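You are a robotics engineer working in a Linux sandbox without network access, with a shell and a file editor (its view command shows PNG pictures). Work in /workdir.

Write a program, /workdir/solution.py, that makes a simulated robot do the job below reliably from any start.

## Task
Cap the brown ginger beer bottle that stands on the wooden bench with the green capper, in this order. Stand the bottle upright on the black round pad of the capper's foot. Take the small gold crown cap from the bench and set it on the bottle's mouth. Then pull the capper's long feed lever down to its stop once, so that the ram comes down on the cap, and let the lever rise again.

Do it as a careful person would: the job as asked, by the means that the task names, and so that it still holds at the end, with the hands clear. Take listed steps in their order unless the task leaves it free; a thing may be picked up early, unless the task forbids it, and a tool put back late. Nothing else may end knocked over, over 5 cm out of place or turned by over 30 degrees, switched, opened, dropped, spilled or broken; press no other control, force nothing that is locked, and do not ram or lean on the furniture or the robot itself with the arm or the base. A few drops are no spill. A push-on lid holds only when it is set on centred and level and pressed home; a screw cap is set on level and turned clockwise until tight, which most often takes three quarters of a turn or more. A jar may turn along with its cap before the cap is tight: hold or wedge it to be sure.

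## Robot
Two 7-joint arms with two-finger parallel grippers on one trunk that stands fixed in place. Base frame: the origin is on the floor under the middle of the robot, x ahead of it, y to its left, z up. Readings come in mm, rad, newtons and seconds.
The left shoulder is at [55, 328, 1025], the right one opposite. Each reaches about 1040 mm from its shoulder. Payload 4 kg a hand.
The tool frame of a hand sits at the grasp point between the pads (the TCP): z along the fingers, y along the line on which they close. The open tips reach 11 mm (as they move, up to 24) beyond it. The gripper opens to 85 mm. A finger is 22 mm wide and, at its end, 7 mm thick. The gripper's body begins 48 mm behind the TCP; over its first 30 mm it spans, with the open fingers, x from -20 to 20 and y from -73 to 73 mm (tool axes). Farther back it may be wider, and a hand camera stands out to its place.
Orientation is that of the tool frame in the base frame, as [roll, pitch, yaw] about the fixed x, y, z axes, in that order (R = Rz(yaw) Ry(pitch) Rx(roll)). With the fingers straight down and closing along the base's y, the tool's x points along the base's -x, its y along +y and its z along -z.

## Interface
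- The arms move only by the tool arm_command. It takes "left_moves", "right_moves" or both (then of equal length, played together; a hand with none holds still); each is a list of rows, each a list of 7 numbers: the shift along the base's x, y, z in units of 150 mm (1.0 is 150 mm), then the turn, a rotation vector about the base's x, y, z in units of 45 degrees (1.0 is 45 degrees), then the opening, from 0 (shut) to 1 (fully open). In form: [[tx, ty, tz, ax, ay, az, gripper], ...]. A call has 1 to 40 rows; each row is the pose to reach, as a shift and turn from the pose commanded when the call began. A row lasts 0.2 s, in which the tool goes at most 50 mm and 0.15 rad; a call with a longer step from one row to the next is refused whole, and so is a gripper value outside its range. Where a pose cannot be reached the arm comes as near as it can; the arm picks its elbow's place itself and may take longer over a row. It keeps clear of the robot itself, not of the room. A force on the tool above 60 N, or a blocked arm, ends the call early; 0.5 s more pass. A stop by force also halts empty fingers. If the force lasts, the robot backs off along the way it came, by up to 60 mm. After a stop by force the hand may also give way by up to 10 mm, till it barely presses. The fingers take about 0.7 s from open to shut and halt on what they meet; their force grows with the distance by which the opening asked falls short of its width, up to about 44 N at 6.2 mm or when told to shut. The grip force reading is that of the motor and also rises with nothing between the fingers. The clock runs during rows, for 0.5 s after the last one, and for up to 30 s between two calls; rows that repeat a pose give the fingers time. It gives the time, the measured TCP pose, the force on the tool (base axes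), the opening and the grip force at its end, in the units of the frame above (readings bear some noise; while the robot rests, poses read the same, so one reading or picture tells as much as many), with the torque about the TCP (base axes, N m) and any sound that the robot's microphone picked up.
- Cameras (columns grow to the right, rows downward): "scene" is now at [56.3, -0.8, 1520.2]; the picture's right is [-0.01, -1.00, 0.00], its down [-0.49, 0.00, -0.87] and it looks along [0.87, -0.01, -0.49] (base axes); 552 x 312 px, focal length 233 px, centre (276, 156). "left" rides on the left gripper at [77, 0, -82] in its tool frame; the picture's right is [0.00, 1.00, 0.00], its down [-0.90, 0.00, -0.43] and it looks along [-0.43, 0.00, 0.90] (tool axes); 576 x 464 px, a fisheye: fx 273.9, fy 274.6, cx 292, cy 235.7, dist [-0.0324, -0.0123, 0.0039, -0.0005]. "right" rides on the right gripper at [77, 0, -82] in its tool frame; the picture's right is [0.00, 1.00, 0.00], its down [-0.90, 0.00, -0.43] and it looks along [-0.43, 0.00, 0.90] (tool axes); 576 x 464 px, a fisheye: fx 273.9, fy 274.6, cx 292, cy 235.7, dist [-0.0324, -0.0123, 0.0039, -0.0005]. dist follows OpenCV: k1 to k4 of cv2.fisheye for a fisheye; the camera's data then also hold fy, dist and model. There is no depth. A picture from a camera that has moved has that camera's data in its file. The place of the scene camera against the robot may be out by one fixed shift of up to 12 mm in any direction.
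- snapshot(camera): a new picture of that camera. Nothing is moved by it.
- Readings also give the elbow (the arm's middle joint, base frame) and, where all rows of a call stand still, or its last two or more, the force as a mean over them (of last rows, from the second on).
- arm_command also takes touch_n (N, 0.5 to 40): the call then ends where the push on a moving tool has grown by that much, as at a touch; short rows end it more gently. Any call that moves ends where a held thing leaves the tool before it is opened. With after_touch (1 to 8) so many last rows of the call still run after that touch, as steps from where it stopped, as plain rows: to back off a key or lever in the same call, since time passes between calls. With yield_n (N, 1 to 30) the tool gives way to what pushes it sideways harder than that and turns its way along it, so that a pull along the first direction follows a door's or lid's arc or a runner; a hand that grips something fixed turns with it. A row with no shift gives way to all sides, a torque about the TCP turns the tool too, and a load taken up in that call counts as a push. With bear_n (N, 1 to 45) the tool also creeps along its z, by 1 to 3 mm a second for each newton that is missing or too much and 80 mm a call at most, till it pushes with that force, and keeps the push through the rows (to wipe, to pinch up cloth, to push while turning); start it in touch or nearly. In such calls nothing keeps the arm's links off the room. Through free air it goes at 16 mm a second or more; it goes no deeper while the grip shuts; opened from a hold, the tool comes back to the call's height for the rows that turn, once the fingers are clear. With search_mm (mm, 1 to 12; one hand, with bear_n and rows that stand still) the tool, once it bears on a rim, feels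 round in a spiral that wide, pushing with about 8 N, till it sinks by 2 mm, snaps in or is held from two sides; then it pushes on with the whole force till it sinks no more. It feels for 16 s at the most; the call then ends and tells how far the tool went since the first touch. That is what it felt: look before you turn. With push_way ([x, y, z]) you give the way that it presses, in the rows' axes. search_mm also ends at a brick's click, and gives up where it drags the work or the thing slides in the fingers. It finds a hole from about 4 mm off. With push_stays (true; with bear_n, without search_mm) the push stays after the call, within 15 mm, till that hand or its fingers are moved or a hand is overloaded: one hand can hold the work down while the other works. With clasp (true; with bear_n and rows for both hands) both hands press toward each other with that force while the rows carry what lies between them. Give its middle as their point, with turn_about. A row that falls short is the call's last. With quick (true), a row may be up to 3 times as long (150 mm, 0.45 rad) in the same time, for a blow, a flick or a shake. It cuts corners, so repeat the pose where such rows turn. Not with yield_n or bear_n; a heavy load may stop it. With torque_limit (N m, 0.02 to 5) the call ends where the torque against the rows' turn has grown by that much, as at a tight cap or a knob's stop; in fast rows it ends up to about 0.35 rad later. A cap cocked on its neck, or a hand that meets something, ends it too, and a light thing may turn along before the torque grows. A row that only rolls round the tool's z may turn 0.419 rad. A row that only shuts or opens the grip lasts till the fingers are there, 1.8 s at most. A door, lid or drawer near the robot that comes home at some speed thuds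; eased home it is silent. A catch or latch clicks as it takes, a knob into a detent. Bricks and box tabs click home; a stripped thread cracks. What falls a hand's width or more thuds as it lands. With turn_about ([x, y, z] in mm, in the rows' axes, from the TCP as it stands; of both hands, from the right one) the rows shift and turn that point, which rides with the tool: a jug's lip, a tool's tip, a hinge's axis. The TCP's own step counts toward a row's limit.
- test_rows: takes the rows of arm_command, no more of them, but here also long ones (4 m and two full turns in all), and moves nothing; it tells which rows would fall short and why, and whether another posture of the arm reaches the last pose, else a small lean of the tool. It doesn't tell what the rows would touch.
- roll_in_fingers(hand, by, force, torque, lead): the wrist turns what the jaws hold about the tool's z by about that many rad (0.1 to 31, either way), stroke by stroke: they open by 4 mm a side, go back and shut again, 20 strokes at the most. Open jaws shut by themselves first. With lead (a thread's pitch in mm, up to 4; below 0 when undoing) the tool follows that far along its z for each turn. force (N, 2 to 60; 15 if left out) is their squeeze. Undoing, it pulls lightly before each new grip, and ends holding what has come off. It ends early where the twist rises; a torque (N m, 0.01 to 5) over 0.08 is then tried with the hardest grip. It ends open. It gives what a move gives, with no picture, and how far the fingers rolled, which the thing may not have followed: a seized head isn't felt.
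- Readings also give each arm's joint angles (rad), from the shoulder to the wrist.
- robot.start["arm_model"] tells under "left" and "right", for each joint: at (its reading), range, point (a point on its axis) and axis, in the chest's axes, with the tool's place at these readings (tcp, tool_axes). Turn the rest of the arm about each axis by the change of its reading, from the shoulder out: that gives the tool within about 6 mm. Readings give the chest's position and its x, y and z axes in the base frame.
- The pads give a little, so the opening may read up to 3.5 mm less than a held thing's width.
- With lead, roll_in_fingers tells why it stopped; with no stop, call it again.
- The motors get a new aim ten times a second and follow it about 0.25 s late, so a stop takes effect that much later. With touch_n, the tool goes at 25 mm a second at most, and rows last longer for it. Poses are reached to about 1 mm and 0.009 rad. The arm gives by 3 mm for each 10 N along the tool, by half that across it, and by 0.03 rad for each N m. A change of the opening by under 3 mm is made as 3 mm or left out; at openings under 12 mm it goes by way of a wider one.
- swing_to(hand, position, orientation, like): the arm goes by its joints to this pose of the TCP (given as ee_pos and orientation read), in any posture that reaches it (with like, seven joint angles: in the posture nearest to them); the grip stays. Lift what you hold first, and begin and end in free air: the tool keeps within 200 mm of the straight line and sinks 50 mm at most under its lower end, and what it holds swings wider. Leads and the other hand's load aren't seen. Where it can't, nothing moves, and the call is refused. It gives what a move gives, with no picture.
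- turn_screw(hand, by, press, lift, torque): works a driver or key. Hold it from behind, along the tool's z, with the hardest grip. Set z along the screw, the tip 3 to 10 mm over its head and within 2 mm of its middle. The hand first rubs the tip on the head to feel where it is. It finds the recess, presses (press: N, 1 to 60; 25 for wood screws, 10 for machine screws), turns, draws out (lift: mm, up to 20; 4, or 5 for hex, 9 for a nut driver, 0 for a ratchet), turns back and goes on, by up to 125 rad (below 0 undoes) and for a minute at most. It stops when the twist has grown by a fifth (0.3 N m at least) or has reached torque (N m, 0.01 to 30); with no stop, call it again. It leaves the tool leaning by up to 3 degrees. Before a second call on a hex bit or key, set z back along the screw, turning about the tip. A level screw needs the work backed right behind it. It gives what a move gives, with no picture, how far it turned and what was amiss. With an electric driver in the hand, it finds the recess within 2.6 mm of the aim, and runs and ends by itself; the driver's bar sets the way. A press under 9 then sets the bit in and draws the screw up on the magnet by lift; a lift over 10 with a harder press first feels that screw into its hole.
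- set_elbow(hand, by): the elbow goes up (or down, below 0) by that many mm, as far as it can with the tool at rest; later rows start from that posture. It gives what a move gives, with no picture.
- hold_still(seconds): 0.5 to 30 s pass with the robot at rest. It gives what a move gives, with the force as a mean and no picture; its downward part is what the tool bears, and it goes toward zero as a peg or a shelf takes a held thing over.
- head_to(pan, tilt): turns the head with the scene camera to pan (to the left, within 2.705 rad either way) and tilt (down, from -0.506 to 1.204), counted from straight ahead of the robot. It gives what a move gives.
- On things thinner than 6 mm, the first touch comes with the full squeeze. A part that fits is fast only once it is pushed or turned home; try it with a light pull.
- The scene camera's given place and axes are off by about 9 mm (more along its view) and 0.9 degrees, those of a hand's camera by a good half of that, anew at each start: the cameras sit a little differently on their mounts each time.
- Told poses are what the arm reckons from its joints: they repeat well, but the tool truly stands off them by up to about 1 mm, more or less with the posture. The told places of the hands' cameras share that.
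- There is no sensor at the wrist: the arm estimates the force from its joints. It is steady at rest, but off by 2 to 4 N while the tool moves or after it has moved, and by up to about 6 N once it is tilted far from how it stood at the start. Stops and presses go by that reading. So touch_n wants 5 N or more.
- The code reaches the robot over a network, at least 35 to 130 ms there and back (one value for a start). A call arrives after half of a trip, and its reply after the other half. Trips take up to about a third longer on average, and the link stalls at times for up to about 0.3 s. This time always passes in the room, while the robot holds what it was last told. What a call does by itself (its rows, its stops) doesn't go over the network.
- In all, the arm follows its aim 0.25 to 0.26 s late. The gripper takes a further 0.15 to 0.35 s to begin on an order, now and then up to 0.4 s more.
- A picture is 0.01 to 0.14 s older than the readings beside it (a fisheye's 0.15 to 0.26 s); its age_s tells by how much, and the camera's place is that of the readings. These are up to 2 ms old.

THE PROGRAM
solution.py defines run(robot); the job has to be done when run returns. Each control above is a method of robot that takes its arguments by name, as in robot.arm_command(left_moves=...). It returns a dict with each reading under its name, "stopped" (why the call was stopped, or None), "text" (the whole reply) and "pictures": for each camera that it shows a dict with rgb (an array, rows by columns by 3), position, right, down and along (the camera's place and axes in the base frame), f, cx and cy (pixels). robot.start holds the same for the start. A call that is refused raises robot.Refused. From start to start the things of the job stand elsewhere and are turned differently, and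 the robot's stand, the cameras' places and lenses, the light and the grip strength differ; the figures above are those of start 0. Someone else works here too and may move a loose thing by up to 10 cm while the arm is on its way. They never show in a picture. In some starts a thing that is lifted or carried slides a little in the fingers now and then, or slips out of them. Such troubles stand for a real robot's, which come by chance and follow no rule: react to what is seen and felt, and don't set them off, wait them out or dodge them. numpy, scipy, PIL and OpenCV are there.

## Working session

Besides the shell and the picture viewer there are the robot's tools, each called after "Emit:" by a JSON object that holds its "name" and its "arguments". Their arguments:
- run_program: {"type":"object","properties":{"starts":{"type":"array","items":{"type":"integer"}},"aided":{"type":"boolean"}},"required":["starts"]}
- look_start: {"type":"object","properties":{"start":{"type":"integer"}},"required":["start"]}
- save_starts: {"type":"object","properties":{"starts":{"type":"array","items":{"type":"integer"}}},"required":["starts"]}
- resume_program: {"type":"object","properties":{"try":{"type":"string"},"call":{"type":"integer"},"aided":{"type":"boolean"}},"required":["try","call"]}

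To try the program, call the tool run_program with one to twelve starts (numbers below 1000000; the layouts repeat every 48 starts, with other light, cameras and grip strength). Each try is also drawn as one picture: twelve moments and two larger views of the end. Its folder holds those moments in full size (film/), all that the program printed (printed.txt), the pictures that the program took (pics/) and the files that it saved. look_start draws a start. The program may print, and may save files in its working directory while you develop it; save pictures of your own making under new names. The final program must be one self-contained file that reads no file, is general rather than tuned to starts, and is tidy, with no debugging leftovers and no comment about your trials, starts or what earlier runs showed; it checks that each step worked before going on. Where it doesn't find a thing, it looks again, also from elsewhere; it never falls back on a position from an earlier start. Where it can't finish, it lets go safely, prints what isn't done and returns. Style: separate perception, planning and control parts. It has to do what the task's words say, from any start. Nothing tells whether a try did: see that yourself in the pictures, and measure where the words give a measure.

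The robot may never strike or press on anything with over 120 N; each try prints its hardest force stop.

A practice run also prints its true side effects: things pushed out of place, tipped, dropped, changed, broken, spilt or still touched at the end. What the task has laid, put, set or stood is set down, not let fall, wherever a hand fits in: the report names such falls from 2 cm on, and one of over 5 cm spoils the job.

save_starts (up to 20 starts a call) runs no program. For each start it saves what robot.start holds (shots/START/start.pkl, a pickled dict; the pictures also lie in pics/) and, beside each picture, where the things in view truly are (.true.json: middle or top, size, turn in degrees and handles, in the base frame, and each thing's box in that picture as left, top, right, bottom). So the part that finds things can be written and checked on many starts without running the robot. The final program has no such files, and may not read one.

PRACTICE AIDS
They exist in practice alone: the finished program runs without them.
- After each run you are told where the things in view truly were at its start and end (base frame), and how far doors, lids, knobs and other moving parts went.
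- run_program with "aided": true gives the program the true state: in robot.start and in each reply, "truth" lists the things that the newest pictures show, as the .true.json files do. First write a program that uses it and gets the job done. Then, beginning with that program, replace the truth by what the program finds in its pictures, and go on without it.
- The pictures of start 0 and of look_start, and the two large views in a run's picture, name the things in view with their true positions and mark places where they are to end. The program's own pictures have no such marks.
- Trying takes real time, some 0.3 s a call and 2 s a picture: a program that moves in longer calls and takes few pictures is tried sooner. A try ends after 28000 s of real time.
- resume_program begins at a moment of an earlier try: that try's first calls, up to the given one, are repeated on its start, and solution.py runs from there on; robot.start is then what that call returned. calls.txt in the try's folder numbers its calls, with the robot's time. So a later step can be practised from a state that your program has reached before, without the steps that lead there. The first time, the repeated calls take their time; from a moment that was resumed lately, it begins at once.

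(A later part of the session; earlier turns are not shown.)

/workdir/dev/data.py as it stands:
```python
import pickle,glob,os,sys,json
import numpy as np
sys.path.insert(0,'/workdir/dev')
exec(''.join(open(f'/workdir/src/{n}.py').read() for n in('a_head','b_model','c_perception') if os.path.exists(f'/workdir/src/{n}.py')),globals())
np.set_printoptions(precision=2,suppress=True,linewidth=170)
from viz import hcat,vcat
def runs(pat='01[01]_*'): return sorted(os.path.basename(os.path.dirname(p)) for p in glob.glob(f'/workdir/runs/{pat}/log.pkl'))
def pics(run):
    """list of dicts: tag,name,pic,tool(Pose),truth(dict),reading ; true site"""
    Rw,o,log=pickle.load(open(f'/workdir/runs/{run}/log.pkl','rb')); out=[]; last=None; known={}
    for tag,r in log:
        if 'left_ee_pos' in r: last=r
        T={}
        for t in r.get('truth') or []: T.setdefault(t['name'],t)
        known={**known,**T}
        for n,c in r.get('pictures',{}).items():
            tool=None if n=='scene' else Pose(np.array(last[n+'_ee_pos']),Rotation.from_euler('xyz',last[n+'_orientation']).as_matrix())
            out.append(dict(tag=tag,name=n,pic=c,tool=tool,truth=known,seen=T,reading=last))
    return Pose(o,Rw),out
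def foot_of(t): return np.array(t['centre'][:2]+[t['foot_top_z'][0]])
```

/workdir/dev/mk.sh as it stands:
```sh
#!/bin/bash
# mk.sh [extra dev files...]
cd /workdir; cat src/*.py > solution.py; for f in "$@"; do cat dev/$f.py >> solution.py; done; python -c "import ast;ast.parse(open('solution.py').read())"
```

```bash
cd /workdir; cat src/f_job.py
```

```text
# ======================================================================== the job

SEARCH_POINTS = [(-130, 0), (-130, -200), (-130, 200), (40, -150), (40, 150), (-180, -400), (-200, 420)]
PAD_TOLERANCE = 6.0
CAP_TOLERANCE = 5.0
SLIDE_PRESS = 1.3


class Job:
    """Leads the robot through the steps; one that fails is tried again from what is then seen."""

    SETBACKS = 20
    SETBACKS_ALIKE = 7

    def __init__(self, robot):
        self.start, self.driver = robot.start, Driver(robot)
        chest = Pose(np.array(self.start["chest position"], float), np.array(self.start["chest axes"], float).T)
        arms = {hand: Arm(self.start["arm_model"][hand], chest) for hand in HANDS}
        self.world = World(None, {})
        self.planner = Planner(self.world, arms, self.driver.posture)
        self.mounts, self.blind = {}, set()
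        self.hold = self.lever = None
        self.ruled_out = {THE_BOTTLE: [], THE_CAP: []}
        self.detours = {THE_BOTTLE: 0, THE_CAP: 0}
        self.steps = [("find the capper", self.find_site), ("stand the bottle on the pad", self.stand_bottle),
                      ("set the cap on the bottle", self.set_cap), ("pull the lever", self.pull_lever),
                      ("let the lever rise", self.let_go)]
        self.done = 0

    def run(self):
        setbacks = Counter()
        while self.done < len(self.steps):
            name, step = self.steps[self.done]
            try:
                self.let_go()
                step()
                self.done += 1
            except Exception as setback:
                print(f"Could not {name} yet: {setback}")
                setbacks[str(setback)] += 1
                if sum(setbacks.values()) >= self.SETBACKS or max(setbacks.values()) >= self.SETBACKS_ALIKE:
                    break
        if self.done < len(self.steps):
            with suppress(Setback):
                self.let_go()
            print("Not done: " + "; ".join(name for name, _ in self.steps[self.done:]) + ".")
        else:
            self.inspect()

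    # ---------------------------------------------------------------- looking

    def look(self, camera):
        view = View(self.driver.picture(camera), self.mounts.get(camera))
        if camera in HANDS:
            self.driver.aim[camera] = view.tool
        return view

    def find_site(self):
        views = [View(picture) for picture in self.start["pictures"].values()]
        for pan in (0.0, 0.8, -0.8, 1.7, -1.7, None):
            site, share = refine_site(views, find_capper(views))
            if share > 0.5:
                break
            if pan is None:
                raise Setback("it is nowhere in view")
            self.driver.turn_head(pan, 0.6)
            views = [self.look("scene")]
        self.world.site = site
        self.notice(views)
        x, y, _ = site.apply([-100, 0, 0])
        self.driver.turn_head(np.arctan2(y, x), 0.7)

    def notice(self, views, kinds=(THE_BOTTLE, THE_CAP)):
        """Note where the views show the things, leaving out places that a closer look has ruled out."""
        for kind in kinds:
            places = bench_places(self.world.site, kind.step)
            for wrong in self.ruled_out[kind]:
                places = places[np.linalg.norm(places - wrong, axis=1) > 35]
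            found = spot(kind, views, places)
            if found is not None:
                self.world.places[kind] = found

    def seek(self, kind):
        """Look for a thing that is lost: first from where the cameras are, then from above the bench."""
        if self.world.local(kind) is None:
            self.notice([self.look(camera) for camera in ("scene", *HANDS)], [kind])
        for x, y in SEARCH_POINTS:
            if self.world.local(kind) is None:
                with suppress(Setback):
                    plan = self.reach(self.planner.tasks.view((x, y, BENCH_Z), (45, 65), 380), self.liking())
                    self.notice([self.look(plan.hand)], [kind])
        if self.world.local(kind) is None:
            self.ruled_out[kind].clear()
            raise Setback(f"the {kind.name} is not to be seen")

    def sight(self, kind, view):
        """Take a thing's place from a close view of where it was expected. Returns it, or None."""
        expected = self.world.places[kind]
        found = self.world.places[kind] = spot(kind, [view], bench_places(self.world.site, kind.step))
        if found is None:
            self.ruled_out[kind].append(expected)
        return found

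    def look_closer(self, kind):
        plan = self.reach(self.planner.tasks.view(self.world.local(kind), (45, 65), 280), self.liking())
        self.sight(kind, self.look(plan.hand))

    def sees_capped(self):
        """Look, if need be from closer by, whether the bottle stands on the pad with the cap on it."""
        foot = self.world.places[THE_BOTTLE]
        if any(shows_capped(self.look(camera), foot) for camera in ("scene", *HANDS)):
            return True
        neck = self.world.site.local(foot) + NECK_GRIP_HEIGHT * UP
        plan = self.reach(self.planner.tasks.view(neck, (0, 15), 190), self.liking())
        return shows_capped(self.look(plan.hand), foot)

    def survey(self, hand):
        """Find how a hand's camera sits and where exactly the capper stands."""
        try:
            plan = self.reach(self.planner.tasks.survey(), {hand: 0})
        except Setback:
            self.blind = {hand}
            raise
        views = []
        for pose in plan.sketch.keys.values():
            self.driver.move(hand, pose)
            views.append(self.look(hand))
        bottle = self.world.local(THE_BOTTLE)
        found = calibrate(views, self.world.site, bottle is None or np.linalg.norm(bottle[:2]) > 60)
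        if found is None:
            raise Setback("the capper's foot is not seen clearly")
        self.world.site, self.mounts[hand] = found
        for view in views:
            view.mount = self.mounts[hand]
        self.notice(views, (THE_BOTTLE, THE_CAP)[self.done - 1:])

    # ---------------------------------------------------------------- getting there

    def liking(self):
        return {hand: 6 * (hand in self.mounts) for hand in HANDS if hand not in self.blind}

    def follow(self, hand, trail, leg):
        """Take the arm along a trail. Returns False if it strays so far that the rest isn't safe."""
        arm = self.planner.arms[hand]
        for k in range(1, len(trail), 10):
            if not self.planner.keeps_clear(hand, trail[k:], leg):
                return False
            self.driver.move(hand, *map(arm.pose, trail[k:k + 10]), speed=180)
        return True

    def arrive(self, plan):
        """Go to a plan's first key pose. Returns whether the arm got there with room for the rest."""
        leg = plan.task.legs[0]
        if plan.aside is not None and not self.follow(other_hand(plan.hand), plan.aside, ROAMING):
            return False
        if self.driver.opening[plan.hand] != leg.opening:
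            self.driver.grip(plan.hand, leg.opening)
        return self.follow(plan.hand, plan.trail, leg) and self.planner.allows(plan)

    def reach(self, task, liking):
        for _ in range(6):
            plan = self.planner.choose(task, liking)
            if plan is None:
                break
            if self.arrive(plan):
                return plan
        raise Setback("no free way leads there")

    def come_to(self, kind):
        """Bring an open hand next to a thing. Returns the plan, fitted to where the thing is."""
        doubted, closer_looks = None, 3
        for _ in range(12):
            self.seek(kind)
            plan = self.planner.choose_hold(kind, self.liking(), FAIR_ROOM if self.detours[kind] < 2 else LEAST_ROOM)
            if plan is None:
                if not closer_looks:
                    raise Setback(f"no hand can get at the {kind.name}")
                closer_looks -= 1
                self.blind.clear()
                self.look_closer(kind)
                continue
            hand, expected = plan.hand, self.world.places[kind]
            if hand not in self.mounts:
                self.survey(hand)
                continue
            if not self.arrive(plan):
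                continue
            views = [self.look(hand)]
            found = self.sight(kind, views[0])
            if found is None or np.linalg.norm(found - expected) > 10 or not self.refit(plan, found):
                continue
            self.driver.move(hand, plan.sketch.keys["near"], speed=80)
            views.append(self.look(hand))
            pose, shares = measure(kind, views, Pose(found, np.eye(3)), [4, 4, 1, 0, 0], (14, 7, 3))
            if kind is THE_CAP and shows_flutes(views[1], pose.p) != self.world.cap_is_upturned:
                self.world.cap_is_upturned = not self.world.cap_is_upturned
            elif shares[1] > kind.sure and np.linalg.norm(pose.p - found) < 6:
                self.refit(plan, pose.p)
                return plan
            elif doubted is not None and np.linalg.norm(doubted - found) < 4:
                return plan
            doubted = found
            self.driver.move(hand, plan.sketch.keys["look"], speed=80)
        raise Setback(f"the hand did not get to the {kind.name}")

    def refit(self, plan, place):
        """Shift a plan's key poses to where its thing has been measured. Returns whether they still do."""
        sketch = plan.task.sketch(self.world.site.local(place), plan.sketch.choice)
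        if sketch:
            plan.sketch, plan.place = sketch, place
        return bool(sketch) and self.planner.allows(plan)

    # ---------------------------------------------------------------- handling

    def take(self, kind, plan):
        """Close the hand on the thing."""
        hand, keys = plan.hand, plan.sketch.keys
        try:
            if kind is THE_CAP:
                self.driver.move(hand, keys["grip"].shifted(7 * UP), speed=40)
                if self.driver.lower(hand, keys["grip"]) > 4:
                    raise Setback("a finger met something above the bench")
                self.driver.move(hand, self.driver.aim[hand].shifted(1.3 * UP))
            elif self.driver.feel(hand, keys["grip"], 9.0, speed=25):
                raise Setback("the hand met something short of the bottle")
            width = self.driver.grip(hand, 0.0)
            if abs(width - plan.task.width) > 4.5:
                raise Setback(f"the fingers closed to {width:.0f} mm, not on the {kind.name}")
        except Setback:
            self.driver.grip(hand, plan.task.legs[0].opening)
            self.driver.move(hand, keys["near"], keys["look"], speed=80)
            raise
        self.hold = Hold(self.driver, kind, plan)
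        return self.hold

    def watch(self, hold):
        view = self.look(hold.hand)
        hold.watch(view)
        return view

    def carry_bottle(self, hold, name):
        """Take the bottle slowly to a key pose. Should it sink in the fingers and drag, the hand feels it and stops."""
        for _ in range(5):
            touched = self.driver.feel(hold.hand, hold.key(name), speed=25)
            self.watch(hold)
            if not touched:
                hold.passed.append(name)
                return
        raise Setback("something is in the bottle's way")

    def open_hand(self, place):
        """Let go of what is held, which then is at this place (None if that isn't known)."""
        hold, self.hold = self.hold, None
        self.world.places[hold.kind] = place
        self.driver.grip(hold.hand, hold.plan.task.legs[0].opening)

    def put_back(self, hold):
        """Set a held thing down on the bench: the cap where it lay, the bottle at the nearest level place."""
        site, way = self.world.site, hold.way_back()
        if hold.kind is THE_BOTTLE:
            level = [stands_level(site.local(pose.apply(hold.seen.p)), self.world.local(THE_CAP)) for pose in way]
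            way = way[:(level + [True]).index(True) + 1]
        with suppress(Setback):
            self.driver.move(hold.hand, *(pose.shifted(4 * UP) for pose in way), speed=50)
        pose = self.driver.aim[hold.hand]
        x, y, z = pose.apply(hold.seen.p)
        self.driver.lower(hold.hand, pose.shifted((hold.plan.place[2] - z) * UP))
        return np.array([x, y, hold.plan.place[2]])

    def let_go(self):
        """Free the hands safely of whatever they still hold."""
        if self.lever:
            self.lever.release()
            self.lever = None
        if hold := self.hold:
            self.open_hand(self.put_back(hold) if hold.holds() else None)
            ways = ways_out(hold.kind, self.driver.aim[hold.hand])
            self.driver.move(hold.hand, *self.planner.roomiest(hold.hand, ways), speed=60)

    def shift_bottle(self, plan):
        hold = self.take(THE_BOTTLE, plan)
        hold.carry("lifted", "over")
        self.driver.lower(plan.hand, hold.key("down"))
        self.open_hand(hold.key("down").apply(hold.seen.p))
        self.driver.move(plan.hand, hold.key("clear"), speed=80)

    def slide_cap(self, plan):
        hand, keys = plan.hand, plan.sketch.keys
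        self.driver.grip(hand, 0.0)
        depth = (self.driver.lower(hand, keys["grip"]) - SLIDE_PRESS) * UP
        self.driver.move(hand, keys["grip"].shifted(depth), keys["down"].shifted(depth), speed=35)
        self.world.places[THE_CAP] = plan.place + keys["down"].p - keys["grip"].p
        self.driver.move(hand, keys["clear"], speed=80)

    def flip_cap(self, plan):
        hold = self.take(THE_CAP, plan)
        hold.carry("lifted", "drawn", "raised", "on edge", "rolled")
        self.driver.move(plan.hand, hold.key("down").shifted(10 * UP), speed=60)
        self.driver.lower(plan.hand, hold.key("down"))
        self.driver.move(plan.hand, self.driver.aim[plan.hand].shifted(1.3 * UP))
        self.open_hand(hold.key("down").apply(hold.seen.p) * [1, 1, 0] + BENCH_Z * UP)
        self.world.cap_is_upturned = False
        self.driver.move(plan.hand, hold.key("clear"), speed=80)

    def fetch(self, kind):
        """Take hold of a thing for its step, once it lies the right way up at a place with room for the hand."""
        detours = {"shift": self.shift_bottle, "slide": self.slide_cap, "flip": self.flip_cap}
        for _ in range(5):
            plan = self.come_to(kind)
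            if plan.task.detour is None:
                return self.take(kind, plan)
            self.detours[kind] += plan.task.detour != "flip"
            detours[plan.task.detour](plan)
        raise Setback(f"the {kind.name} does not come to lie ready")

    # ---------------------------------------------------------------- the steps

    def stand_bottle(self):
        hold = self.fetch(THE_BOTTLE)
        hand, pad = hold.hand, self.world.site.apply(PAD_Z * UP)
        self.watch(hold)
        hold.carry("lifted", speed=60)
        self.watch(hold)
        for name in ("drawn", "before", "over"):
            self.carry_bottle(hold, name)
        self.driver.lower(hand, hold.key("down"))
        self.open_hand(pad)
        views = []
        for name in ("out", "clear"):
            self.driver.move(hand, hold.keys[name], speed=80)
            views.append(self.look(hand))
        pose, shares = measure(THE_BOTTLE, views, Pose(pad, np.eye(3)), [6, 6, 2, 0, 0], (14, 7, 3))
        self.world.places[THE_BOTTLE] = pose.p if shares[1] > 0.4 else None
        if shares[1] <= 0.4 or np.linalg.norm((pose.p - pad)[:2]) > PAD_TOLERANCE:
            raise Setback("it does not stand in the middle of the pad")

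    def set_cap(self):
        self.notice([self.look("scene")], [THE_CAP])
        hold = self.fetch(THE_CAP)
        hold.carry("lifted", speed=60)
        self.watch(hold)
        hold.carry("drawn", "below")
        for retakes_left in (2, 1, 0):
            seat = self.seat_cap(hold)
            self.open_hand(None)
            self.driver.move(hold.hand, hold.keys["clear"], speed=60)
            cap, (share,) = measure(THE_CAP, [self.look(hold.hand)], Pose(seat, np.eye(3)), [3, 3, 3, 0.1, 0.1])
            if share < THE_CAP.sure:
                break
            if np.linalg.norm(cap.p - seat) < CAP_TOLERANCE and cap.R[2, 2] > np.cos(0.2):
                return
            if retakes_left:
                self.take_off_mouth(hold, cap.p - seat)
        if not self.sees_capped():
            raise Setback("it does not sit on the mouth")

    def seat_cap(self, hold):
        """Bring the held cap up to the bottle and down onto its mouth. Returns where it then is to be."""
        views, pad = [], self.world.site.apply(PAD_Z * UP)
        for name in ("abreast", "facing"):
            hold.carry(name)
            views.append(self.watch(hold))
        bottle, shares = measure(THE_BOTTLE, views, Pose(self.world.places[THE_BOTTLE], np.eye(3)), [4, 4, 2, 0, 0])
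        if max(shares) < 0.35 or np.linalg.norm(bottle.p - pad) > PAD_TOLERANCE + 4:
            self.world.places[THE_BOTTLE], self.done = None, 1
            raise Setback("the bottle is no longer on the pad")
        seat = bottle.p + (BOTTLE_HEIGHT - CAP_DEPTH) * UP
        shift = seat - hold.keys["down"].apply(hold.planned.p)
        for name in ("entry", "under bell", "down", "clear"):
            hold.keys[name] = hold.keys[name].shifted(shift * [1, 1, name == "down"])
        hold.carry("entry", speed=60)
        self.watch(hold)
        hold.carry("under bell", speed=35)
        self.driver.move(hold.hand, hold.key("down").shifted(4 * UP), speed=60)
        if not -4 < self.driver.lower(hold.hand, hold.key("down")) < 8 or not hold.holds():
            raise Setback("it did not come to rest on the mouth")
        return seat

    def take_off_mouth(self, hold, offset):
        """Take a cap that lies askew on the mouth, by this offset, back into the hand that set it."""
        hold.seen, hold.passed = hold.planned, hold.passed[:hold.passed.index("below") + 1]
        self.driver.move(hold.hand, hold.key("down").shifted(offset), speed=40)
        self.driver.grip(hold.hand, 0.0)
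        self.hold = hold
        self.driver.move(hold.hand, *map(hold.key, ("under bell", "entry", "facing")), speed=35)

    def pull_lever(self):
        plan = self.reach(self.planner.tasks.lever(), {hand: 4 * (hand in self.mounts) for hand in HANDS})
        self.lever = LeverHand(self.driver, self.world.site, plan)
        self.lever.take()
        self.lever.pull()

    def inspect(self):
        with suppress(Setback):
            if self.sees_capped():
                print("Done: the bottle stands capped on the pad.")
                return
        print("All steps were taken, but the capped bottle is not to be seen on the pad.")


def run(robot):
    Job(robot).run()
```

```bash
cd /workdir; cat src/c_perception.py
```

```text
# ======================================================================== perception

HAND_CAMERA = Pose(np.array([77.0, 0.0, -82.0]), turn([0, -0.4436, 0]) @ turn([0, 0, np.pi / 2]))
MOUNT_SPREAD = [3, 3, 6, 0.006, 0.006, 0.006, 0.003]


def soft(x, width):
    return 0.5 + 0.5 * np.tanh(x / width)


class View:
    """A picture and its camera. mount holds the camera's shift, turn and zoom against what is told."""

    def __init__(self, picture, mount=None):
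        self.rgb = np.asarray(picture["rgb"], np.float32)
        self.told = Pose(np.array(picture["position"], float),
                         unit([picture["right"], picture["down"], picture["along"]]).T)
        self.focal = np.array([picture["f"], picture.get("fy", picture["f"])], float)
        self.centre = np.array([picture["cx"], picture["cy"]], float) - 0.5
        self.lens = picture.get("dist")
        self.mount = np.zeros(7) if mount is None else mount

    @cached_property
    def tool(self):
        """The pose of the hand that bears this camera."""
        return placed(HAND_CAMERA.p, self.told.p, self.told.R @ HAND_CAMERA.R.T)

    def camera(self, mount=None):
        mount = self.mount if mount is None else mount
        return self.told.carry(Pose(mount[:3], turn(mount[3:6])))

    def project(self, points, mount=None):
        """Pixels (column, row) of points in the base frame; far outside for what lies behind."""
        local = self.camera(mount).local(points)
        across, depth = local[..., :2], local[..., 2:]
        if self.lens is None:
            flat = across / np.maximum(depth, 1e-3)
        else:
            off_axis = np.linalg.norm(across, axis=-1, keepdims=True) + 1e-9
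            angle = np.minimum(np.arctan2(off_axis, depth), 1.5)
            flat = across / off_axis * angle * (1 + angle ** 2 * np.polyval(self.lens[::-1], angle ** 2))
        return self.centre + (1 + (self.mount if mount is None else mount)[6]) * self.focal * flat

    def shows(self, pixels, border=2):
        inside = ((pixels > border) & (pixels < np.array(self.rgb.shape[1::-1]) - 1 - border)).all(-1)
        if self.lens is not None:
            inside &= np.linalg.norm(pixels - self.centre, axis=-1) < 282 - border
        return inside

    def read(self, image, pixels):
        return ndimage.map_coordinates(image, [pixels[..., 1], pixels[..., 0]], order=1, mode="nearest")

    def look_up(self, image, points):
        """The image's values where the points fall, and zero where they are out of the picture."""
        pixels = self.project(points)
        return self.read(image, pixels) * self.shows(pixels)

    @cached_property
    def logs(self):
        return np.log(cv2.GaussianBlur(self.rgb, (0, 0), 0.7) + 12).transpose(2, 0, 1)

    @cached_property
    def green(self):
        r, g, b = self.logs
        return soft(g - r - 0.02, 0.07) * soft(g - b - 0.25, 0.1) * soft(1.25 - g + b, 0.15) * soft(4.95 - g, 0.2)

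    @cached_property
    def blue(self):
        r, g, b = self.logs
        return soft(b - r - 0.4, 0.2) * soft(g - r - 0.15, 0.15)

    @cached_property
    def gold(self):
        r, g, b = self.logs
        return soft(g - b - 1.0, 0.25) * soft(0.42 - r + g, 0.08) * soft(r - g - 0.02, 0.08) * soft(g - 3.8, 0.25)

    @cached_property
    def brown(self):
        r, g, b = self.logs
        return soft(r - g - 0.27, 0.1) * soft(4.15 - g, 0.25)


def landmarks():
    """Groups of points (site frame) by which the capper is told: colour, weight, height, places."""
    def grid(xs, ys):
        return np.array(list(itertools.product(xs, ys)), float)
    sides = np.vstack([grid([-110, -60, 0, 60], [-85, 85]), grid([-170, 140], [-30, 30])])
    return [("green", 2.0, FOOT_Z, np.vstack([grid([-115, -85, -55], [-30, 0, 30]), grid([55, 85], [-22, 22])])),
            ("green", -0.5, FOOT_Z, grid([-14, 14], [-14, 14])),
            ("green", -1.0, FOOT_Z, sides),
            ("green", 1.0, 1275.0, grid([-5, 20, 50, 75], [0])),
            ("green", -0.5, 1275.0, grid([-90, 160], [0])),
            ("blue", 0.3, 912.0, grid([-95, -40, 15], [305, 515])),
            ("blue", 0.3, 1000.0, grid([-40], [305, 515])),
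            ("blue", 0.3, 1140.0, grid([-40], [305, 515])),
            ("blue", 0.6, 1277.0, grid([-40], [310, 350, 470, 510]))]


def site_at(x, y, yaw):
    return Pose(np.array([x, y, 0.0]), turn([0, 0, yaw]))


def find_capper(views):
    """The likeliest site frame."""
    cell, rim = 12.0, 50
    xs, ys = np.arange(-400, 1300, cell), np.arange(-1200, 1200, cell)
    plane = np.stack(np.meshgrid(xs, ys, [0.0], indexing="ij"), -1)[:, :, 0]
    yaws = np.radians(np.arange(-180, 180, 3))
    scores = np.zeros((len(yaws), len(xs), len(ys)), np.float32)
    for colour, weight, z, places in landmarks():
        layer = sum(view.look_up(getattr(view, colour), plane + z * UP) for view in views)
        layer = np.pad(weight / len(places) * ndimage.gaussian_filter(layer, 0.7), rim)
        for score, yaw in zip(scores, yaws):
            for i, j in np.round(places @ turn([0, 0, yaw])[:2, :2].T / cell).astype(int) + rim:
                score += layer[i:i + len(xs), j:j + len(ys)]
    k, i, j = np.unravel_index(np.argmax(scores), scores.shape)
    shifts = np.arange(-21, 22, 3.0)
    tries = np.array(list(itertools.product(xs[i] + shifts, ys[j] + shifts, yaws[k] + shifts / 200)))
    axes, fine = turn(tries[:, 2:] * UP), np.zeros(len(tries))
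    for colour, weight, z, places in landmarks():
        points = places @ axes[:, :, :2].transpose(0, 2, 1) + (tries * [1, 1, 0] + z * UP)[:, None]
        fine += weight * sum(view.look_up(getattr(view, colour), points).mean(1) for view in views)
    return site_at(*np.average(tries, 0, np.exp(25 * (fine / fine.max() - 1))))


class Solid:
    """A profile (radius, height; from the bottom up) swept round an axis, or round a convex core.

    blend weighs red, green and blue so that the solid comes out brighter than what lies around it.
    """

    def __init__(self, profile, blend, core=((0.0, 0.0),), spacing=4.0, shown=None):
        self.profile, self.blend, self.shown = np.array(profile, float), np.array(blend, np.float32), shown
        self.spacing, core, radius = spacing, np.array(core, float), self.profile[:, 0].max()
        angles = np.linspace(0, 2 * np.pi, max(24, int(2 * np.pi * radius / spacing)), endpoint=False)
        outward = np.column_stack([np.cos(angles), np.sin(angles)])
        rings = [np.hstack([core[np.argmax(outward @ core.T, axis=1)], outward])]
        for a, b in zip(core, np.roll(core, -1, 0)) if len(core) > 1 else ():
            along = np.linspace(a, b, int(np.linalg.norm(b - a) / spacing))[1:-1]
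            rings.append(np.hstack([along, np.tile(unit(b - a)[::-1] * [1, -1], (len(along), 1))]))
        self.ring, self.round = np.vstack(rings), len(core) == 1
        rise = np.diff(self.profile, axis=0)
        self.slopes = np.concatenate([[-np.pi / 2], np.arctan2(-rise[:, 0], rise[:, 1]), [np.pi / 2]])

    def outline(self, eye):
        """Points on the outline as seen from eye, and the surface's normals there (own frame)."""
        parts = []
        for (r, z), low, high in zip(self.profile, self.slopes, self.slopes[1:]):
            outward = self.ring[:, 2:]
            flat = self.ring[:, :2] + r * outward
            slope = np.arctan(-((eye[:2] - flat) * outward).sum(1) / (eye[2] - z + 1e-6))
            keep = (slope >= low) & (slope <= high)
            parts.append(np.column_stack([flat, np.full(len(flat), z), np.cos(slope)[:, None] * outward,
                                          np.sin(slope)])[keep])
        for a, b, slope in zip(self.profile, self.profile[1:], self.slopes[1:]) if self.round else ():
            count = int(np.linalg.norm(b - a) / self.spacing + 0.5)
            r, z = (a + (np.arange(count)[:, None] + 0.5) / max(count, 1) * (b - a)).T
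            cosine = (r - np.tan(slope) * (eye[2] - z)) / np.linalg.norm(eye[:2])
            for side in (-1, 1):
                angle = np.arctan2(eye[1], eye[0]) + side * np.arccos(np.clip(cosine, -1, 1))
                outward = np.column_stack([np.cos(angle), np.sin(angle)])
                parts.append(np.column_stack([r[:, None] * outward, z, np.cos(slope) * outward,
                                              np.full(count, np.sin(slope))])[np.abs(cosine) < 1])
        found = np.vstack(parts)
        found = found[self.shown(found)] if self.shown else found
        return found[:, :3], found[:, 3:]


class Lines:
    """Straight pieces of outline (start, end, a way outward), each with its mirror image in y."""

    def __init__(self, lines, blend):
        self.blend = np.array(blend, np.float32)
        rows = [(point * flip, np.subtract(b, a) * flip, np.multiply(out, flip))
                for a, b, out in lines for flip in ([1, 1, 1], [1, -1, 1])
                for point in np.linspace(a, b, int(np.linalg.norm(np.subtract(b, a)) / 1.5) + 2)]
        self.points, self.tangents, self.outward = np.array(rows, float).transpose(1, 0, 2)

    def outline(self, eye):
        normals = unit(np.cross(self.tangents, eye - self.points))
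        return self.points, normals * np.sign((normals * self.outward).sum(1, keepdims=True))


FOOT = Solid([(30.6, 908.6), (30.6, FOOT_Z - 2), (28.6, FOOT_Z)], (-1, 1, 0),
             core=[(-103.7, -25.7), (75, -7.8), (75, 7.8), (-103.7, 25.7)], spacing=5.0,
             shown=lambda p: p[:, 0] < 68)
PAD = Solid([(35.4, FOOT_Z), (35.4, PAD_Z)], (0, -0.6, 0))
OPEN_FINGERS = Lines([((10.45, 43.5, 9.4), (10.45, 47.3, 9.4), (0, 0, 1)),
                      ((8, 42.05, 9.4), (-8, 42.05, 9.4), (0, -1, 0)),
                      ((-10.45, 42.05, 5.4), (-10.45, 42.05, -23.6), (0, -1, 0)),
                      ((10.45, 48.8, 7.4), (10.45, 48.8, 2.4), (0, 1, 0))], (-0.2, -0.2, -0.1))
BOTTLE = Solid([(29.8, 0), (29.8, 116), (29.1, 122), (13.6, 168), (12.5, 176), (12.1, 186), (12.0, BOTTLE_HEIGHT)],
               (0.6, -1, -0.3), spacing=2.5, shown=lambda p: p[:, 2] > 90)
CAP = Solid([(15.95, 0), (15.95, 1.2), (14.1, 5.5), (12.6, CAP_HEIGHT)], (0, 0.6, -1), spacing=1.5)


@dataclass
class Edges:
    """Points of a solid's outline, and where a picture shows the edges that go with them."""
    points: np.ndarray
    pixels: np.ndarray
    normals: np.ndarray
    weights: np.ndarray


def find_edges(view, solid, pose, reach, mount=None, inside=None):
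    """Look across the solid's outline, by up to reach pixels, for the steepest edges."""
    points, normals = solid.outline(pose.local(view.camera(mount).p))
    pixels = view.project(pose.apply(points), mount)
    normals = unit(view.project(pose.apply(points + 0.3 * normals), mount) - pixels + 1e-9)
    keep = view.shows(pixels, reach + 2)
    points, pixels, normals = points[keep], pixels[keep], normals[keep]
    steps = np.arange(-reach - 4, reach + 4.1, 0.5)
    lines = pixels[:, None] + steps[:, None] * normals[:, None]
    sideways = normals[:, None, ::-1] * [1, -1]
    image = view.rgb @ solid.blend
    profile = np.mean([view.read(image, lines + k * sideways) for k in (-1, 0, 1)], 0)
    fall = -2 * ndimage.gaussian_filter1d(profile, 1.5, order=1, mode="nearest")
    merit = fall if inside is None else fall * view.read(inside, lines - 2.5 * normals[:, None])
    peak = (fall >= np.roll(fall, 1, 1)) & (fall >= np.roll(fall, -1, 1)) & (np.abs(steps) <= reach)
    merit = merit * peak * (1 - 0.4 * (steps / reach) ** 2)
    rows, k = np.arange(len(points)), np.clip(np.argmax(merit, axis=1), 1, len(steps) - 2)
    before, at, after = fall[rows, k - 1], fall[rows, k], fall[rows, k + 1]
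    offset = steps[k] + 0.25 * np.clip((before - after) / np.minimum(before - 2 * at + after, -1e-6), -1, 1)
    return Edges(points, pixels + offset[:, None] * normals, normals, np.clip(merit[rows, k] / 2.5 - 0.4, 0, 1))


@dataclass
class Sighting:
    """A solid in a view. place and mount give its pose and the camera's mount for the unknowns."""
    view: View
    solid: Solid
    place: object
    inside: np.ndarray = None
    mount: object = lambda unknowns: None
    swell: int = -1


def fit(sightings, spread, reaches):
    """The unknowns at which the outlines lie best on the pictures' edges.

    spread tells how far each unknown may stand from zero; a sighting's swell names the
    unknown by which its edges seem to lie outward (pixels). Also returns, for each sighting,
    the share of its outline that then lies on an edge.
    """
    def misfits(x):
        return [((s.view.project(s.place(x).apply(e.points), s.mount(x)) - e.pixels) * e.normals).sum(1) + x[s.swell]
                for s, e in zip(sightings, edges)]
    spread, x = np.array(spread, float), np.zeros(len(spread))
    for reach in reaches:
        edges = [find_edges(s.view, s.solid, s.place(x), reach, s.mount(x), s.inside) for s in sightings]
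        strength = np.concatenate([e.weights for e in edges])
        for scale in np.geomspace(reach, max(0.6, reach / 5), 4):
            off = np.concatenate(misfits(x))
            slopes = np.array([(np.concatenate(misfits(x + 0.01 * step)) - off) / 0.01 for step in np.diag(spread)])
            weighed = slopes * strength / (1 + (off / scale) ** 2) ** 2 / max(1.0, scale) ** 2
            x -= spread * np.linalg.solve(weighed @ slopes.T + np.eye(len(x)), weighed @ off + x / spread)
    return x, [((np.abs(off) < 1.5) * e.weights).sum() / max(len(off), 12) for off, e in zip(misfits(x), edges)]


def refine_site(views, site):
    """The site frame fitted to the outline of the capper's foot, and the best view's share on edges.

    The views are turned so that they agree on it.
    """
    def place(x):
        return site.carry(site_at(*x[:3]))

    def mount(k):
        return lambda x: np.concatenate([[0, 0, 0], x[3 + 2 * k:5 + 2 * k], [0, 0]])
    sightings = [Sighting(view, solid, place, inside, mount(k)) for k, view in enumerate(views)
                 for solid, inside in ((FOOT, view.green), (PAD, None))]
    x, shares = fit(sightings, [12, 12, 0.08] + 2 * len(views) * [0.012] + [0.3], (6, 4, 2))
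    for k, view in enumerate(views):
        view.mount = mount(k)(x) * (shares[2 * k] > 0.5)
    return place(x), max(shares[::2])


def calibrate(views, site, pad_is_free):
    """The site frame and a hand camera's mount, from views of the capper's foot and the open fingers.

    Returns None if the pictures don't bear the result out.
    """
    def place(x):
        return site.carry(site_at(*x[7:10]))

    def mount(x):
        return x[:7]
    sightings = [Sighting(view, FOOT, place, view.green, mount, 10) for view in views]
    sightings += [Sighting(view, OPEN_FINGERS, lambda x, view=view: view.tool, None, mount, 11) for view in views]
    sightings += [Sighting(view, PAD, place, None, mount, 12) for view in views if pad_is_free]
    x, shares = fit(sightings, MOUNT_SPREAD + [15, 15, 0.05, 0.3, 0.3, 0.3], (22, 14, 7, 3, 2.5))
    foot, fingers = np.reshape(shares, (-1, len(views))).mean(1)[:2]
    return (place(x), mount(x)) if foot > 0.5 and fingers > 0.4 else None


def on_foot(points):
    """Whether points (site frame) are over the capper's foot."""
    return distance_to(points * [1, 1, 0] + (FOOT_Z - 5) * UP, WORKSHOP["foot"]) < 0


def bench_places(site, step):
    """Points on the bench's top and on the capper's foot, round about the capper."""
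    grid = np.array(list(itertools.product(np.arange(-282, 220, step), np.arange(-500, 620, step), [BENCH_Z])))
    furniture = [b for name in ("fruit press", "can crusher", "stock", "column") for b in WORKSHOP[name]]
    grid = grid[distance_to(grid + 30 * UP, furniture) > 6]
    grid[on_foot(grid), 2] = FOOT_Z
    grid[np.hypot(grid[:, 0], grid[:, 1]) < 30, 2] = PAD_Z
    return site.apply(grid)


def bottle_likeness(view, feet):
    """How much the picture looks like an upright bottle on each of the points."""
    side = unit(np.cross(feet - view.camera().p, UP))

    def brown(levels):
        return np.mean([view.look_up(view.brown, feet + z * UP + across * side) for across, z in levels], 0)
    body = brown([(0, 95), (-18, 112), (18, 112), (0, 125), (-10, 140), (10, 140), (0, 160)])
    neck = brown([(0, 175), (0, 190), (0, 204)])
    flank = np.array([(41, 105), (37, 135), (29, 155), (22, 175), (22, 190), (22, 205)])
    around = brown(flank) + brown(flank * [-1, 1]) + brown([(0, 232), (0, 246)])
    whole = view.shows(view.project(feet + 232 * UP)) & view.shows(view.project(feet + 60 * UP))
    return whole * (np.sqrt(body * neck) - around / 2.5)


def cap_likeness(view, places):
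    """How much the picture looks like a cap that lies on each of the points."""
    ray = unit(places - view.camera().p)
    side = unit(np.cross(ray, UP))
    ahead, middle = np.cross(UP, side), places + 4 * UP
    height = (CAP_RADIUS * np.abs(ray[:, 2:]) + 11) * np.cross(side, ray)
    inner = [view.look_up(view.gold, middle + a * side + b * ahead)
             for a, b in ((0, 0), (9, 0), (-9, 0), (0, 8), (0, -8))]
    outer = [view.look_up(view.gold, middle + 25 * np.cos(a) * side + np.sin(a) * height)
             for a in np.arange(8) * np.pi / 4]
    return np.mean(inner, 0) - np.mean(outer, 0) - 0.5 * np.max(outer, 0)


@dataclass(eq=False)
class Kind:
    """A loose thing of the job: its shape, its colour, how it is told, and how finely it is sought.

    Close by, at least the share `sure` of its outline shows as an edge.
    """
    name: str
    solid: Solid
    colour: str
    likeness: object
    step: float
    sure: float


THE_BOTTLE = Kind("bottle", BOTTLE, "brown", bottle_likeness, 6.0, 0.25)
THE_CAP = Kind("cap", CAP, "gold", cap_likeness, 4.0, 0.45)


def measure(kind, views, guess, spread, reaches=(8, 4, 2.5), pivot=0.0):
    """A thing's pose near the guess, and for each view the share of its outline that lies on edges.

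    spread tells how far it may be shifted along its own three axes and tilted about the first
    two; it tilts about the point of its axis at the height pivot.
    """
    def place(x):
        return guess.carry(placed(pivot * UP, x[:3] + pivot * UP, turn([x[3], x[4], 0])))
    sightings = [Sighting(view, kind.solid, place, getattr(view, kind.colour)) for view in views]
    x, shares = fit(sightings, np.maximum([*spread, 0.2], 1e-4), reaches)
    return place(x), shares


def in_fingers(kind, view, before, planned):
    """A held thing's pose in the tool frame, and the share of its outline that bears this out.

    A slight tilt is less sure than the way the thing was taken.
    """
    spread, pivot = ([2.5, 1, 1.2, 0.005, 0.03], 0.0) if kind is THE_CAP else ([3, 1, 8, 0.005, 0.03], 85.0)
    pose, (share,) = measure(kind, [view], view.tool.carry(before), spread, (14, 7, 3), pivot)
    pose = view.tool.inverse().carry(pose)
    if planned.gap(pose)[1] < 0.07:
        pose = placed(pivot * UP, pose.apply(pivot * UP), planned.R)
    return pose, share


def has_sunk(view, planned):
    """Whether a held bottle's dark neck and shoulder show far below their planned place (tool frame), or not at all."""
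    def contrast(sag):
        pose = view.tool.carry(planned).shifted(-sag * UP)
        points, normals = BOTTLE.outline(pose.local(view.camera().p))
        inner, outer = (view.project(pose.apply(points + gap * normals)) for gap in (-1.2, 1.2))
        keep = view.shows(inner, 6) & view.shows(outer, 6) & (points[:, 2] > 122) & (points[:, 2] < 205)
        steps = view.read(view.logs[1], outer[keep]) - view.read(view.logs[1], inner[keep])
        return np.clip(steps / 0.4, -1, 1).sum() / max(len(steps), 12)
    sag = max(range(-8, 50, 2), key=contrast)
    return sag > 16 or contrast(sag) < 0.3


def spot(kind, views, places):
    """The one of the places at which the views show the thing standing, made exact; or None."""
    scores = np.array([kind.likeness(view, places) for view in views])
    votes = np.maximum(scores, 0).sum(0) + scores.max(0)
    for _ in range(4):
        best = np.argmax(votes)
        seen = [view for view, score in zip(views, scores[:, best]) if score > 0.3]
        if seen:
            near = np.linalg.norm(places - places[best], axis=1) < 25
            guess = np.average(places[near], 0, np.exp(12 * (votes[near] - votes[best])))
            guess[2] = places[best, 2]
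            pose, shares = measure(kind, seen, Pose(guess, np.eye(3)), [12, 12, 0, 0, 0], (12, 6, 2.5))
            if max(shares) > 0.45:
                return pose.p
        votes[np.linalg.norm(places - places[best], axis=1) < 40] = -1
    return None


def shows_flutes(view, place):
    """Whether a close view shows the ribbed inside of a cap that lies at this place, not its smooth top."""
    ring = [place + 12 * heading(angle) + 5 * UP for angle in np.linspace(0, 2 * np.pi, 126, endpoint=False)]
    shade = view.look_up(view.logs[1], np.array(ring))
    fine, coarse = (ndimage.gaussian_filter1d(shade, blur, mode="wrap") for blur in (0.7, 3))
    return np.median(np.abs(fine - coarse)) > 0.033


def shows_capped(view, foot):
    """Whether a view shows the bottle standing about at this point, with gold on its mouth."""
    pose, (share,) = measure(THE_BOTTLE, [view], Pose(foot, np.eye(3)), [8, 8, 4, 0, 0], (14, 7, 3))
    side = unit(np.cross(foot - view.camera().p, UP))
    rows = [[(BOTTLE_HEIGHT + z) * UP + across * side for across in range(-8, 9, 4)] for z in range(-8, 13, 2)]
    return share > 0.2 and view.look_up(view.gold, pose.p + rows).mean(1).max() > 0.5


@dataclass
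class World:
    """What has been seen: the site frame, and where the loose things stand (base frame; None if lost)."""
    site: Pose
    places: dict
    cap_is_upturned: bool = False

    def local(self, kind):
        place = self.places.get(kind)
        return None if place is None else self.site.local(place)
```

```bash
cd /workdir; cat dev/spy.py; cat dev/fake.py; cat dev/t_dbg.py; cat dev/lg.py
```

```text
# ---- development harness
import pickle,sys,traceback
np.set_printoptions(precision=1,suppress=True,linewidth=170)
NAMES={THE_BOTTLE:'ginger beer bottle',THE_CAP:'crown cap'}
class Spy:
    def __init__(s,robot):
        s.r=robot; s.start=dict(robot.start); s.Refused=robot.Refused; s.log=[('start',robot.start)]; s.known={}; s.job=None; s.inhand={}; s.n=0; s.lines=[]
        if 'arm_model' not in s.start: s.start['arm_model']=pickle.load(open('/workdir/shots/0/start.pkl','rb'))['arm_model']
        s.note(robot.start)
    def say(s,*a): s.lines.append(' '.join(map(str,a)))
    def note(s,r):
        for t in r.get('truth') or []:
            if t['name']=='bottle capper foot': s.site=site_at(*t['top'][:2],np.radians(t['yaw']+90))
        for k,n in NAMES.items():
            t=next((t for t in r.get('truth') or [] if t['name']==n),None)
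            if not t or t['centre'][2]<0: continue
            old=s.known.get(k); s.known[k]=t
            if not s.job or not old: continue
            d=s.job.driver; c=np.array(t['centre']); h=min(HANDS,key=lambda h:np.linalg.norm(d.pose(h).p-c)); far=np.linalg.norm(d.pose(h).p-c)
            if d.opening[h]==0 and far<45 and d.width(h)>10:
                now=d.pose(h).local(c)
                if s.inhand.get(k) is not None and np.linalg.norm(now-s.inhand[k])>2.2: s.say('SLID',k.name,now-s.inhand[k],'tilt',t['tilt'])
                s.inhand[k]=now
            else:
                if s.inhand.get(k) is None and np.linalg.norm(c-old['centre'])>4: s.say(f'MOVED[{s.n}]',k.name,s.site.local(old['centre']).round(),'->',s.site.local(c).round(),'tilt',t['tilt'],'hand',round(np.linalg.norm(d.pose(h).p-old['centre'])))
                s.inhand[k]=None
    def __getattr__(s,n):
        def f(**kw):
            r=getattr(s.r,n)(**kw); s.n+=1
            fr=sys._getframe(); names=[]
            while fr: names.append(fr.f_code.co_name); fr=fr.f_back
            s.log.append((n+':'+'<'.join([x for x in names if hasattr(Job,x) and x not in('run','look')][:2]),dict(r,kw=kw)))
            if n=='snapshot': s.note(r)
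            if r.get('stopped') and 'touch_n' not in kw: s.say(f'STOP[{s.n}]',r['stopped'][:120])
            return r
        return f
class Watched(Job):
    def arrive(s,plan):
        ok=Job.arrive(s,plan); k=list(plan.sketch.keys)
        s.driver.robot.say(('D'+plan.task.detour if plan.task.detour else 'S' if 'first' in k else 'C' if 'facing' in k else 'B' if 'out' in k else 'L' if 'grip' in k else 'V')+plan.hand[0]+f'{plan.room:.0f}'+('a' if plan.aside is not None else '')+('' if ok else '!')); return ok
    def take(s,kind,plan):
        spy=s.driver.robot; n=spy.n; hold=Job.take(s,kind,plan); spy.say(f'[{n}]w{hold.width}'); return hold
    def stand_bottle(s):
        Job.stand_bottle(s); spy=s.driver.robot
        spy.say(f'[{spy.n}]stood',s.world.local(THE_BOTTLE)[:2],spy.known and spy.site.local(spy.known[THE_BOTTLE]['centre'])[:2])
    def set_cap(s):
        Job.set_cap(s); spy=s.driver.robot
        spy.say(f'[{spy.n}]capped',spy.known and (np.subtract(spy.known[THE_CAP]['centre'],spy.known[THE_BOTTLE]['centre']),spy.known[THE_CAP]['tilt']))
    def pull_lever(s):
        Job.pull_lever(s); spy=s.driver.robot; d=s.driver; h=s.lever.hand
        f=[(np.linalg.norm(r[h+'_wrist_force']).round(),next((t['now'] for t in r.get('truth') or [] if t['name']=='bottle capper lever'),None)) for tag,r in spy.log[-9:] if 'lever' in tag and h+'_wrist_force' in r]
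        spy.say(f'[{spy.n}]pulled',np.degrees(s.lever.plan.sketch.choice).round(),f'a{s.lever.angle():.1f}',' '.join(f'{a:.0f}@{b}' for a,b in f[-7:]))
_print=print
def run(robot):
    spy=Spy(robot); job=spy.job=Watched(spy); globals()['print']=lambda *a:spy.say(f'\n[{spy.n}]',*a,'\n'); globals()['SAY']=spy.say
    try: globals().get('HOOK',lambda job:job.run())(job)
    except Exception: spy.say(traceback.format_exc()[-900:])
    finally:
        _print(' '.join(spy.lines),f"t={job.driver.reading['time_s']}")
        S=getattr(spy,'site',job.world.site); pickle.dump((S.R,S.p,spy.log),open('log.pkl','wb')); pickle.dump((job.world.site.p,job.world.site.R,job.mounts),open('mounts.pkl','wb'))
"""kinematic stand-in for the robot, to test planning: fake.py seed layouts...  (seed>0 scatters the things)"""
import sys,pickle,glob,json,time
exec(''.join(open(f).read() for f in sorted(glob.glob('/workdir/src/*.py'))),globals())
np.set_printoptions(precision=0,suppress=True,linewidth=170)
class V:
    def __init__(s,*a): s.mount=None
View=V; T={}; LOG=[]
find_capper=lambda v:T['site']; refine_site=lambda v,s:(s,1); calibrate=lambda v,s,p:(s,np.zeros(7))
spot=lambda k,v,p:T[k].copy(); measure=lambda k,v,g,*a:(g,[1]*len(v)); in_fingers=lambda k,v,b,p:(b,1); has_sunk=lambda v,p:False; shows_flutes=lambda v,p:T.get('up',False)
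class FD(Driver):
    def send(s,h,poses,**o):
        arm=s.arms[h]; Q=arm.track(s.posture(h),interpolate([s.aim[h],*poses],12,0.04)); q=Q[-1]+s.rng.normal(size=7)*0
        s.reading=dict(s.reading); s.reading[h+'_joint angles']=q; s.aim[h]=poses[-1]; s.n+=1
        if arm.pose(q).gap(poses[-1])[0]>3: LOG.append('SHORT')
        s.reading[h+'_ee_pos']=poses[-1].p; s.reading[h+'_orientation']=Rotation.from_matrix(poses[-1].R).as_euler('xyz')
        g=T['site'].local(poses[-1].apply(LEVER_IN_HAND))-LEVER_PIVOT
        s.reading[h+'_wrist_force']=np.array([0,0,70.*(s.opening[h]==0 and g[2]>0 and np.arctan2(-g[0],g[2])>1.09)])
    def feel(s,h,key,force=6,speed=1): s.send(h,[key]); return False
    def lower(s,h,p): s.send(h,[p]); return 0
    def grip(s,h,o):
        p=s.aim[h]; w=o
        if o==0:
            w=33 if p.p[2]<945 else 59 if p.p[2]<1050 else 24; k=THE_CAP if w==33 else THE_BOTTLE; s.held=(k,p.local(T[k])) if p.p[2]<1200 else None
        elif s.held: T[s.held[0]]=p.apply(s.held[1]); T[s.held[0]][2]=round(T[s.held[0]][2]/18-905/18)*18+905; s.held=None
        s.opening[h]=o; s.reading=dict(s.reading); s.reading[h+'_gripper_width']=w; return w
    def turn_head(s,*a): pass
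class FJ(Job):
    def look(s,c): return V()
    def inspect(s): pass
    def slide_cap(s,plan): Job.slide_cap(s,plan); T[THE_CAP]=s.world.places[THE_CAP]; T[THE_CAP][2]=905; s.driver.held=None; LOG.append(str(s.world.local(THE_CAP)[:2]))
    def flip_cap(s,plan): Job.flip_cap(s,plan); T['up']=False; T[THE_CAP]=s.world.places[THE_CAP]; LOG.append(str(s.world.local(THE_CAP)[:2]))
    def shift_bottle(s,plan): Job.shift_bottle(s,plan); LOG.append(str(s.world.local(THE_BOTTLE)[:2]))
    def arrive(s,plan):
        ok=Job.arrive(s,plan); k=list(plan.sketch.keys)
        LOG.append(('D'+plan.task.detour if plan.task.detour else 'S' if 'first' in k else 'C' if 'facing' in k else 'B' if 'out' in k else 'L' if 'grip' in k else 'V')+plan.hand[0]+f'{plan.room:.0f}'+(f'/{np.degrees(plan.sketch.choice[0]):.0f}' if 'pull 1' in k else '')+('a' if plan.aside is not None else '')+('' if ok else '!')); return ok
def setup(n,seed=0):
    d=pickle.load(open(f'/workdir/shots/{n}/start.pkl','rb')); K={}
    for f in glob.glob(f'/workdir/shots/{n}/pics/*.true.json'):
        j=json.load(open(f))
        for t in j['things'] if isinstance(j,dict) else j: K.setdefault(t['name'],t)
    f=K['bottle capper foot']; S=T['site']=site_at(*f['top'][:2],np.radians(f['yaw']+90)); rng=np.random.default_rng(seed*100+n)
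    for k,name in((THE_BOTTLE,'ginger beer bottle'),(THE_CAP,'crown cap')):
        p=np.array(K[name]['centre'][:2]+[905.])
        while seed:
            q=p+rng.uniform(40,100)*heading(rng.uniform(0,6.3)); l=S.local(q); r=35 if k is THE_BOTTLE else 22
            if l[0]>-282+r and min(distance_to(l+z*UP,[b for n_,bs in WORKSHOP.items() if n_!='bench' for b in bs]) for z in((10,100,200) if k is THE_BOTTLE else (5,)))>r: p=q; break
        T[k]=p
    if seed>=100:
        T['up']=True
        while True:
            l=np.array([rng.uniform(-200,60),rng.uniform(-130,130),905.]); l[2]=921 if on_foot(l) else 905
            if np.hypot(*l[:2])>47 and distance_to(l+4*UP,WORKSHOP['column']+(WORKSHOP['foot'] if l[2]<910 else []))>16: break
        T[THE_CAP]=S.apply(l)
    R=type('R',(),dict(start=d,Refused=ValueError))
    globals()['Driver']=FD; job=FJ(R); job.driver.arms=job.planner.arms; job.driver.held=None; job.driver.rng=rng; job.driver.n=0
    return job
if __name__=='__main__':
    for n in map(int,sys.argv[2:]):
        job=setup(n,int(sys.argv[1])); LOG.clear(); t=time.time(); at=[T['site'].local(T[k])[:2] for k in(THE_BOTTLE,THE_CAP)]; job.SETBACKS=3
        job.run(); print(n,*at,' '.join(LOG),f'{time.time()-t:.0f}s',flush=True)
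import sys
exec(open('fake.py').read().split("if __name__")[0])
job=setup(int(sys.argv[2]),int(sys.argv[1])); job.find_site(); P=job.planner; t0=time.time()
kind=THE_BOTTLE
if len(sys.argv)>3: job.steps=job.steps[:2]; job.run(); kind=THE_CAP
_route=route; _mw=Planner.make_way; _opt=Planner.options
def route(*a):
    p=_route(*a); print(' route',p and round(p.room),round(time.time()-t0)); return p
def mw(s,plan):
    r=_mw(s,plan); print(' make_way',r is not None,round(time.time()-t0)); return r
def opt(s,h,task):
    o=_opt(s,h,task); print('options',h,task.detour,task.place,len(o),round(max([p.room for p in o],default=0))); return o
Planner.make_way=mw; Planner.options=opt
print({h:P.space(h,ROAMING).clearance(P.posture_of(h)) for h in HANDS},{h:P.space(h,Leg(0,85.)).clearance(P.posture_of(h)) for h in HANDS})
print(P.choose_hold(kind,job.liking(),15) is not None)
"""lg.py run from to: calls with tool pose (site), force, width"""
from data import *
run=sys.argv[1]; Rw,o,log=pickle.load(open(f'/workdir/runs/{run}/log.pkl','rb')); S=Pose(o,Rw); h='left'; last=None
for i,(tag,r) in enumerate(log):
    kw=r.get('kw',{}); h='left' if 'left_moves' in kw else 'right' if 'right_moves' in kw else h
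    if 'left_ee_pos' in r: last=r
    if not int(sys.argv[2])<=i<=int(sys.argv[3]): continue
    P=Pose(np.array(last[h+'_ee_pos']),Rotation.from_euler('xyz',last[h+'_orientation']).as_matrix()); p=S.local(P.p); s=f"{i} {tag[:34]:34s}"
    if 'left_ee_pos' in r:
        s+=f"{h[0]} t{r['time_s']} p{p.round(1)} F{(S.R.T@r[h+'_wrist_force']).round()} w{r[h+'_gripper_width']} n{len(kw.get(h+'_moves',[]))}"
        if 'lever' in tag: g=S.local(P.apply([0,0,4]))-LEVER_PIVOT; s+=f" a{np.degrees(np.arctan2(-g[0],g[2])-LEVER_REST):.1f} r{np.hypot(g[0],g[2]):.0f}"
        if r['stopped']: s+=' STOP '+r['stopped'].split(':')[1][:32]
    for t in r.get('truth') or []:
        if t['name'] in('ginger beer bottle','crown cap') and 'snap' in tag and t['centre'][2]>0: s+=f" {t['name'][-3:]}{S.local(t['centre']).round()}t{t['tilt']}"+(f" in{P.local(t['centre']).round()}" if np.linalg.norm(P.local(t['centre']))<50 else '')
        if t['name']=='bottle capper lever' and 'lever' in tag: s+=f" L{t['now']}"
    print(s)
```

```bash
cd /workdir; dev/mk.sh spy; cd dev; export OMP_NUM_THREADS=1; (timeout 500 python -W ignore t_dbg.py 2 28 2>&1 | head -30) & (timeout 500 python -W ignore t_dbg.py 1 6 c 2>&1 | tail -30); wait
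```

```text
{'left': array([6.]), 'right': array([55.])} {'left': array([21.]), 'right': array([70.])}
options left None [-179. -410.  905.] 0 0
options right None [-179. -410.  905.] 0 0
False
{'left': array([-16.]), 'right': array([-5.])} {'left': array([24.]), 'right': array([10.])}
options left None [-177.  344.  905.] 30 12
options right None [-177.  344.  905.] 80 46
 route None 5
 route 46 5
 make_way False 5
 route 41 6
 make_way False 6
 route None 7
 route None 7
 route None 8
options left None [-205.  190.  905.] 29 21
options right None [-205.  190.  905.] 80 50
 route None 12
 route 32 13
 make_way True 13
options left shift [-177.  344.  905.] 80 12
options right shift [-177.  344.  905.] 57 54
 route None 17
 route 50 17
 make_way False 17
 route 50 18
 make_way False 18
 route None 20
 route None 22
 route None 23
options left None [-110.  135.  905.] 80 48
options right None [-110.  135.  905.] 80 46
 route 33 26
options left shift [-177.  344.  905.] 80 12
```

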